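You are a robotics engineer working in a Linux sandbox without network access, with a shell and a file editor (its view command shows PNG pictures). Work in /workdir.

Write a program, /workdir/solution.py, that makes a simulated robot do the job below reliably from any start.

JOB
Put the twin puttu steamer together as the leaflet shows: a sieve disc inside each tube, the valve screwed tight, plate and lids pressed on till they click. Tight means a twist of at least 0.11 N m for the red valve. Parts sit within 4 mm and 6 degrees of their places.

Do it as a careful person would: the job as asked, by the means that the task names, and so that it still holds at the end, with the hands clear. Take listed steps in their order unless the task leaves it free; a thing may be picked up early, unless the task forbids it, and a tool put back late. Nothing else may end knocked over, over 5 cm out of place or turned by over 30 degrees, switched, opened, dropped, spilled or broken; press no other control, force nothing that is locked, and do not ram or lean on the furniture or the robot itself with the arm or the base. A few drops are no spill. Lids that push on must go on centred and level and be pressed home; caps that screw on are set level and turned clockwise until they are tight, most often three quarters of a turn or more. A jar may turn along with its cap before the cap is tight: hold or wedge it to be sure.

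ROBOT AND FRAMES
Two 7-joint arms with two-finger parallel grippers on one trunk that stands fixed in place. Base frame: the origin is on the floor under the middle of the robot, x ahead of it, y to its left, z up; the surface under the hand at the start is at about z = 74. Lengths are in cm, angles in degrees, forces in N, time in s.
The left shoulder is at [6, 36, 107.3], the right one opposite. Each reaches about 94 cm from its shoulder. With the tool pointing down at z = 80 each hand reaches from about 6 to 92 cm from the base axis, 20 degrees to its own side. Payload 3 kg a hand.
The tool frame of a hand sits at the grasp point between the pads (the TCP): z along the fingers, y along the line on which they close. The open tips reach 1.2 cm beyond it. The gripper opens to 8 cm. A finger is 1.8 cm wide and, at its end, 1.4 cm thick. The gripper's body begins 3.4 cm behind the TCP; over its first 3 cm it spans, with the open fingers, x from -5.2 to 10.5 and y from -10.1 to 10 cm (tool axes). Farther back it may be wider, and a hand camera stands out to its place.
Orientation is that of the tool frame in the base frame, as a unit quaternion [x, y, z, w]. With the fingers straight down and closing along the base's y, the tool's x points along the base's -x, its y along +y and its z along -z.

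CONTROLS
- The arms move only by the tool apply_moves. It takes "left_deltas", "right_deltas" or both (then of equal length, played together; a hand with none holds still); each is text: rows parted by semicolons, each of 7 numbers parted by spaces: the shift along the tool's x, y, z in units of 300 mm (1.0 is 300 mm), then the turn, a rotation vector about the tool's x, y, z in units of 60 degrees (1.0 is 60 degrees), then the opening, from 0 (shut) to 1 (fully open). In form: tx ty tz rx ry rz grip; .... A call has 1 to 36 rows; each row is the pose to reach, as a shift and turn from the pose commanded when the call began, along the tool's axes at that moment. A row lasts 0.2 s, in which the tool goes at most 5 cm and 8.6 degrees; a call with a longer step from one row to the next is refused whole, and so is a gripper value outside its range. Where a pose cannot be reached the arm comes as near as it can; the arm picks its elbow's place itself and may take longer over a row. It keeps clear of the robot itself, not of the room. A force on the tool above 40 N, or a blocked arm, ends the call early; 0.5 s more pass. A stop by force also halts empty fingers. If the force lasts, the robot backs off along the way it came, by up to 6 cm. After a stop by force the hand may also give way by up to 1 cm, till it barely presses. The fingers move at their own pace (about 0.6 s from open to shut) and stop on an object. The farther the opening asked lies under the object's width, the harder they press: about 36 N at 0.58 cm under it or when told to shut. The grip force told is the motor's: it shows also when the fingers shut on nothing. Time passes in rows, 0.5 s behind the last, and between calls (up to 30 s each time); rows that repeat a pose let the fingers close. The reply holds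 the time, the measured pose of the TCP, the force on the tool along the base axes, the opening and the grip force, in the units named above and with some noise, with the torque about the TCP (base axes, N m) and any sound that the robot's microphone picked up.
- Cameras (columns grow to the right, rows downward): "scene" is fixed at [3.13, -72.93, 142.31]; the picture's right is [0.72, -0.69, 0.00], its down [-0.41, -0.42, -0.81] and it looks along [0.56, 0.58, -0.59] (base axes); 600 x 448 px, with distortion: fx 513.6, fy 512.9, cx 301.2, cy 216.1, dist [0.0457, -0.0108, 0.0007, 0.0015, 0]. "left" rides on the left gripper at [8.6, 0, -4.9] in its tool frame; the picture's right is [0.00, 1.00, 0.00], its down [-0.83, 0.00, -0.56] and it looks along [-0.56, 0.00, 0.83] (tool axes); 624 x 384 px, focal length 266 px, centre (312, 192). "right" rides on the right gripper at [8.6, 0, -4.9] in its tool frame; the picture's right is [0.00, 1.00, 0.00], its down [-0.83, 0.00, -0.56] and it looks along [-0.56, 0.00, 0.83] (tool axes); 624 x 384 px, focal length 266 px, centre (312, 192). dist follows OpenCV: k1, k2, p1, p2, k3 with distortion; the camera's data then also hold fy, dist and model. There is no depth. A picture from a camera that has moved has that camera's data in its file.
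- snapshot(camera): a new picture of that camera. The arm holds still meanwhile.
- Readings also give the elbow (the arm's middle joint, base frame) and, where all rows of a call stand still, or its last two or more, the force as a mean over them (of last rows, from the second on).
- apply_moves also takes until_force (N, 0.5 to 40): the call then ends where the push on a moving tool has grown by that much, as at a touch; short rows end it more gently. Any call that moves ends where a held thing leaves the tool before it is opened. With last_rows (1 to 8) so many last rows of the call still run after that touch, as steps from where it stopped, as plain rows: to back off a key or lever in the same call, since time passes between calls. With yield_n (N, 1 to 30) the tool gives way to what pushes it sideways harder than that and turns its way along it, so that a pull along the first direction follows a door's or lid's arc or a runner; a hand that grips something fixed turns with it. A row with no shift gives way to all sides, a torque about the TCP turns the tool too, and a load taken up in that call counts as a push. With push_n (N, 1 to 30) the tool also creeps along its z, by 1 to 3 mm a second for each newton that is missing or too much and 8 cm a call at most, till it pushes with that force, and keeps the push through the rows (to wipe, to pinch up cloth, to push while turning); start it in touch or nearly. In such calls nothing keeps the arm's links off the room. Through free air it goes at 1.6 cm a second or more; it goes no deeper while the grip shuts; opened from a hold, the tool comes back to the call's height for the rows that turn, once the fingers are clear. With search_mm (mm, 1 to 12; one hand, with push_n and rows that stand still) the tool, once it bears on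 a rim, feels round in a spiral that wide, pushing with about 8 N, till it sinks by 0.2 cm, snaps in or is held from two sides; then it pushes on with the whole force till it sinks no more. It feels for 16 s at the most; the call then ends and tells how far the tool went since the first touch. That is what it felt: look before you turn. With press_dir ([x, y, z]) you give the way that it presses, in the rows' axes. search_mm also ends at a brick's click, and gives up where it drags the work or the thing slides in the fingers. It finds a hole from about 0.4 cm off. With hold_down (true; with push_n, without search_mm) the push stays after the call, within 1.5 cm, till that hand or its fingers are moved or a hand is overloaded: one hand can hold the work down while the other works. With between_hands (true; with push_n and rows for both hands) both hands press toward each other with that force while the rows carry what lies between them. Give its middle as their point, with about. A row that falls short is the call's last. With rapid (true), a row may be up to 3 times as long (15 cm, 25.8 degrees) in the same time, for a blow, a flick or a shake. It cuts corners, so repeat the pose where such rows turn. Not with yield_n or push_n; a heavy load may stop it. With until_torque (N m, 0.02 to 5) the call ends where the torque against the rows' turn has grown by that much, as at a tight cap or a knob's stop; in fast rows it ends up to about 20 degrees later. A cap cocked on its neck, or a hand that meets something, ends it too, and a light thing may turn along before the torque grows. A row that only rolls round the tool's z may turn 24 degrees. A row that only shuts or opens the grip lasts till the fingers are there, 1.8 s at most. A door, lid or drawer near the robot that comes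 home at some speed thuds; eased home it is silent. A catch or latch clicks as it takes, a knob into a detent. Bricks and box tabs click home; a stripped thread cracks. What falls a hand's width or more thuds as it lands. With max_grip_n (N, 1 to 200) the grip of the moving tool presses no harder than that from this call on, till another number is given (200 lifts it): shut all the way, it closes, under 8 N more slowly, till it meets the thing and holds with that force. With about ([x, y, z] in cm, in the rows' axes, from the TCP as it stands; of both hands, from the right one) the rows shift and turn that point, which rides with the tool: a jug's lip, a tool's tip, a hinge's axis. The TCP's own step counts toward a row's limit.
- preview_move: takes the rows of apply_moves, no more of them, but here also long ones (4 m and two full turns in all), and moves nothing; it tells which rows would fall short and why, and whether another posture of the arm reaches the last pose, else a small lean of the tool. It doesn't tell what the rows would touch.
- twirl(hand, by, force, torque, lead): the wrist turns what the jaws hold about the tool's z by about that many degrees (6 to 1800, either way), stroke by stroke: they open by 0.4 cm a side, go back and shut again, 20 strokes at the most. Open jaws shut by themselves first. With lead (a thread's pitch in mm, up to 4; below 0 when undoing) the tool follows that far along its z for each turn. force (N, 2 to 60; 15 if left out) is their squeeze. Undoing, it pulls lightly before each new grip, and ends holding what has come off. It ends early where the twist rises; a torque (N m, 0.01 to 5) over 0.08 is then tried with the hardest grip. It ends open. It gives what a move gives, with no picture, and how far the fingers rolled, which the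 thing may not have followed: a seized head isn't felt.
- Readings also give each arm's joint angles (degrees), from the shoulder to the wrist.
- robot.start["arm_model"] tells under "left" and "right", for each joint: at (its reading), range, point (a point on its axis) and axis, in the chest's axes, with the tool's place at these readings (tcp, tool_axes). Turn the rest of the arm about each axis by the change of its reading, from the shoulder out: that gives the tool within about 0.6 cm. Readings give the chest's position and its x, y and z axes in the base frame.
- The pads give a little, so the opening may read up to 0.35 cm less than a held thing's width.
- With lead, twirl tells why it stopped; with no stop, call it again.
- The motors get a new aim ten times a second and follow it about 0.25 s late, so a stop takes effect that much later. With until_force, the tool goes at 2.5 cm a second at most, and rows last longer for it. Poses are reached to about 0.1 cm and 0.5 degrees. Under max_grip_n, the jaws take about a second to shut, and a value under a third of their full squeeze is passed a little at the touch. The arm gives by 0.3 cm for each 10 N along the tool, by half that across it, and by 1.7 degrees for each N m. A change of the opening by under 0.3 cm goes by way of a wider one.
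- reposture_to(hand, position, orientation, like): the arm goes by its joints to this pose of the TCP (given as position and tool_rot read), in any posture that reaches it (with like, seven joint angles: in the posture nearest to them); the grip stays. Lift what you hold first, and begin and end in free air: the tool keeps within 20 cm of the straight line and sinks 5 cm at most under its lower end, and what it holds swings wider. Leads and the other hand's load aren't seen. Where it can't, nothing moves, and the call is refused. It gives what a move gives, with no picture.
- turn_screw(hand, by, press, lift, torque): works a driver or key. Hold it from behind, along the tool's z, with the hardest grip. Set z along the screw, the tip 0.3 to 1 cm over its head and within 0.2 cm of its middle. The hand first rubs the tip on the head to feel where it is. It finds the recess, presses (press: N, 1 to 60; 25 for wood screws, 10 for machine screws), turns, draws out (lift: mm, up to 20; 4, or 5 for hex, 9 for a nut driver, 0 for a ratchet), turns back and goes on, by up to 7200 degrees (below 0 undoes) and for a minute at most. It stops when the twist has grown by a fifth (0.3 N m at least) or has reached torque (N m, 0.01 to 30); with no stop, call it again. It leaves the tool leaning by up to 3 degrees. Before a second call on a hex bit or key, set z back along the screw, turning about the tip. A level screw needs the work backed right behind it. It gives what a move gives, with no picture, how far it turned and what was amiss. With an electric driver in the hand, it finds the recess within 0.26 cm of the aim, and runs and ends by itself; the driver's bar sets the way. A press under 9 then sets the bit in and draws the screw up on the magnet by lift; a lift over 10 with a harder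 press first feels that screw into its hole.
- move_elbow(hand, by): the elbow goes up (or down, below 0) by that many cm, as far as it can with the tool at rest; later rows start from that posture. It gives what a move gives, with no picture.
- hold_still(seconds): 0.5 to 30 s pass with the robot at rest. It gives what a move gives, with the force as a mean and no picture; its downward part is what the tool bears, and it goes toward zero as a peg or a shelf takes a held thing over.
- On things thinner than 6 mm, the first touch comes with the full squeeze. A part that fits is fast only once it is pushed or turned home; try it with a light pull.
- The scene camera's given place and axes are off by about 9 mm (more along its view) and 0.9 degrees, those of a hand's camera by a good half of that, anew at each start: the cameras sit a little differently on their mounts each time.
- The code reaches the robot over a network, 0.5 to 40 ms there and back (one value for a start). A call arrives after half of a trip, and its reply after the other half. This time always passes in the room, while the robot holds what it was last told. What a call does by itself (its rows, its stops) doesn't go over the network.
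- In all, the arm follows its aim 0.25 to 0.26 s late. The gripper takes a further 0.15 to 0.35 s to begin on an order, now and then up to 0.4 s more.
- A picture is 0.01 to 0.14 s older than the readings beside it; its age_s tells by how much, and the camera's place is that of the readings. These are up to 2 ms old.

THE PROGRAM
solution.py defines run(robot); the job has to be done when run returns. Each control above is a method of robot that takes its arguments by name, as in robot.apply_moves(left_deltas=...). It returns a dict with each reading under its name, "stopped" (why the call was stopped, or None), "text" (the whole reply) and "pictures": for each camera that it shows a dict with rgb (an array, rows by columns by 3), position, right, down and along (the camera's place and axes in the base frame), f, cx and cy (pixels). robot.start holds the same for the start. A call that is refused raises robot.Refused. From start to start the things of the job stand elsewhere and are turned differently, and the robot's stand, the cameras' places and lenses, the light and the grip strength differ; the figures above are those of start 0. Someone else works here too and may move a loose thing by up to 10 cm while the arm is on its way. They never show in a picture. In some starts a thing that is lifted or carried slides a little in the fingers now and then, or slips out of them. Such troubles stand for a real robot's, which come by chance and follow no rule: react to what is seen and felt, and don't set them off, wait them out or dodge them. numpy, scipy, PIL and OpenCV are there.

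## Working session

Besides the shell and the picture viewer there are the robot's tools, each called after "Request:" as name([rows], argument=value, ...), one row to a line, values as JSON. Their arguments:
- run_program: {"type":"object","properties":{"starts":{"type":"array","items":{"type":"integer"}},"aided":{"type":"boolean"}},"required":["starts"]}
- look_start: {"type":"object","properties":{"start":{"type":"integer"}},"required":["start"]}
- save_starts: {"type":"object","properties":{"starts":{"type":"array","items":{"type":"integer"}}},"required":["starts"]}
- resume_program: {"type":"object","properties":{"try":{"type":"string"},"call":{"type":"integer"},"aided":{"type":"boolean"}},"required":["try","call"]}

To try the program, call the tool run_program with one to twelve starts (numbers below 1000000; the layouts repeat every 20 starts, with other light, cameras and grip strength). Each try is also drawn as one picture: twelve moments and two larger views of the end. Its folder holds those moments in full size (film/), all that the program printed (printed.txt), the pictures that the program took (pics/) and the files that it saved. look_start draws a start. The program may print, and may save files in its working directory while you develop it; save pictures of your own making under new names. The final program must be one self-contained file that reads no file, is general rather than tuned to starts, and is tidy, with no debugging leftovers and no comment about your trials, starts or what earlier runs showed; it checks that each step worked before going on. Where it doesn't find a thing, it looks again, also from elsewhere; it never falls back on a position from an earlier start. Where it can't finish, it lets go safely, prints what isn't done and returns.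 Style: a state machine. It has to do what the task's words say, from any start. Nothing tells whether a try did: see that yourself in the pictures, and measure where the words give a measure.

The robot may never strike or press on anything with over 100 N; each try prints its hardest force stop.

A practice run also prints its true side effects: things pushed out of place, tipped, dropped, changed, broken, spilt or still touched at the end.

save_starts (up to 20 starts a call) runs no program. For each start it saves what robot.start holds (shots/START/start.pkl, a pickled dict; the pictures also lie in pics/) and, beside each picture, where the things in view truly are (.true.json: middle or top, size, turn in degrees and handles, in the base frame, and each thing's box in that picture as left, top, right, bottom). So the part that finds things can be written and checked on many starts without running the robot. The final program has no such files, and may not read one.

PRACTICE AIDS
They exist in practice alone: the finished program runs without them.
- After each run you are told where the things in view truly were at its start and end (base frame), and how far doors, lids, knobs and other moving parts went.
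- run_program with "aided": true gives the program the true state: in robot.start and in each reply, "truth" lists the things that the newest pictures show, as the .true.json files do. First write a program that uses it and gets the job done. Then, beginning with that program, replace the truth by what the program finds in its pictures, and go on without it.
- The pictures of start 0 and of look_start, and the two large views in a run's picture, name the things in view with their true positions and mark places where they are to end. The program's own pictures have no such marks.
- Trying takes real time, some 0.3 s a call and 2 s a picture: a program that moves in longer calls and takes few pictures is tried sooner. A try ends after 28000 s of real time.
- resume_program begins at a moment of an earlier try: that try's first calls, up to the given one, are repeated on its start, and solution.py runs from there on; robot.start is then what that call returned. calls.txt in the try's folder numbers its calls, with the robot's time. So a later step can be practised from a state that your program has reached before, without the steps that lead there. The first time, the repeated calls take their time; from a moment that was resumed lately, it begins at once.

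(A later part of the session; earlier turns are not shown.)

View /workdir/runs/050_start179/film.png

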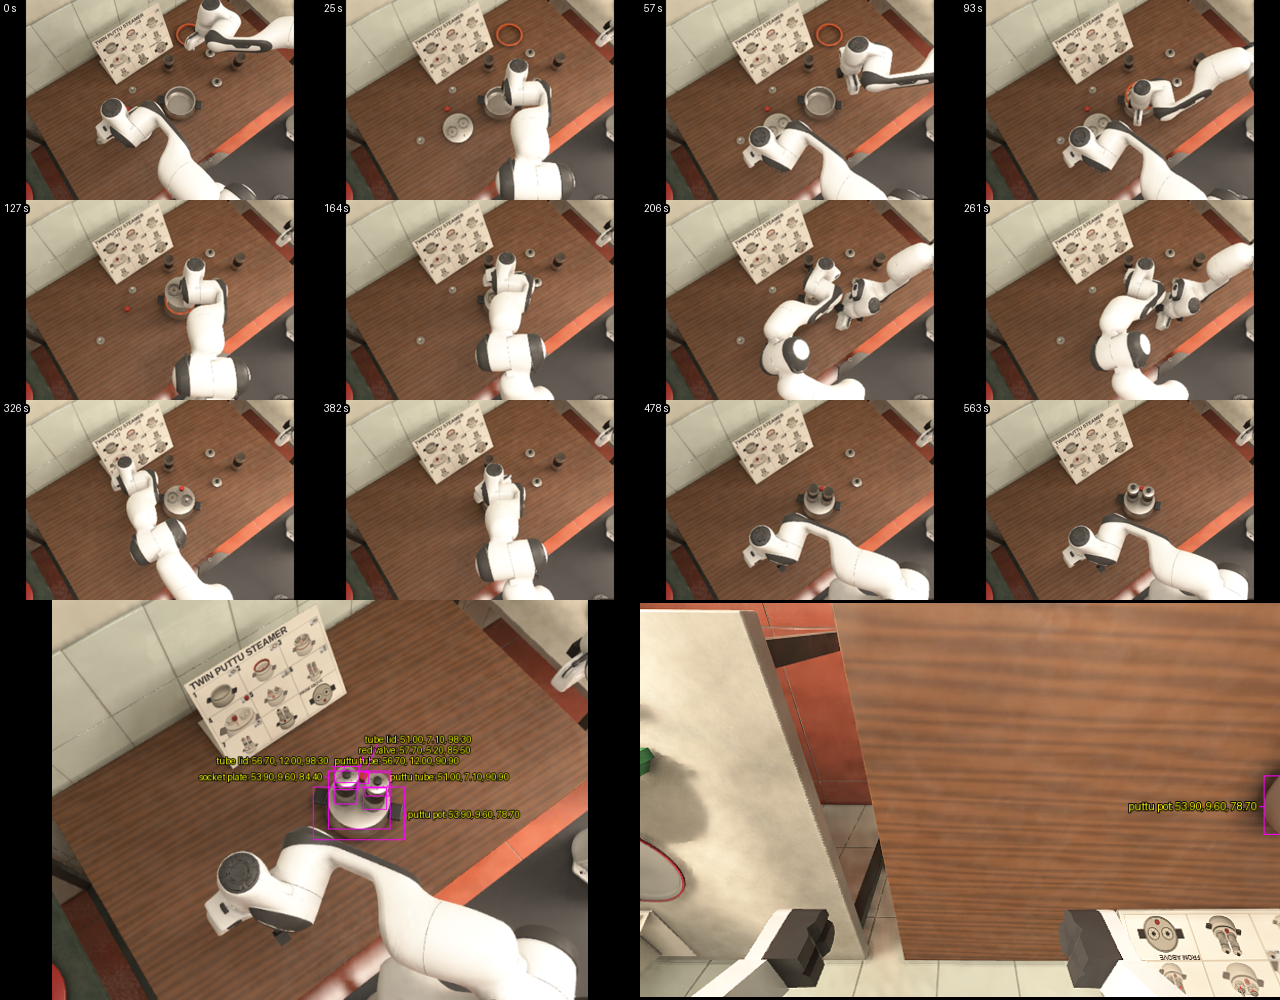

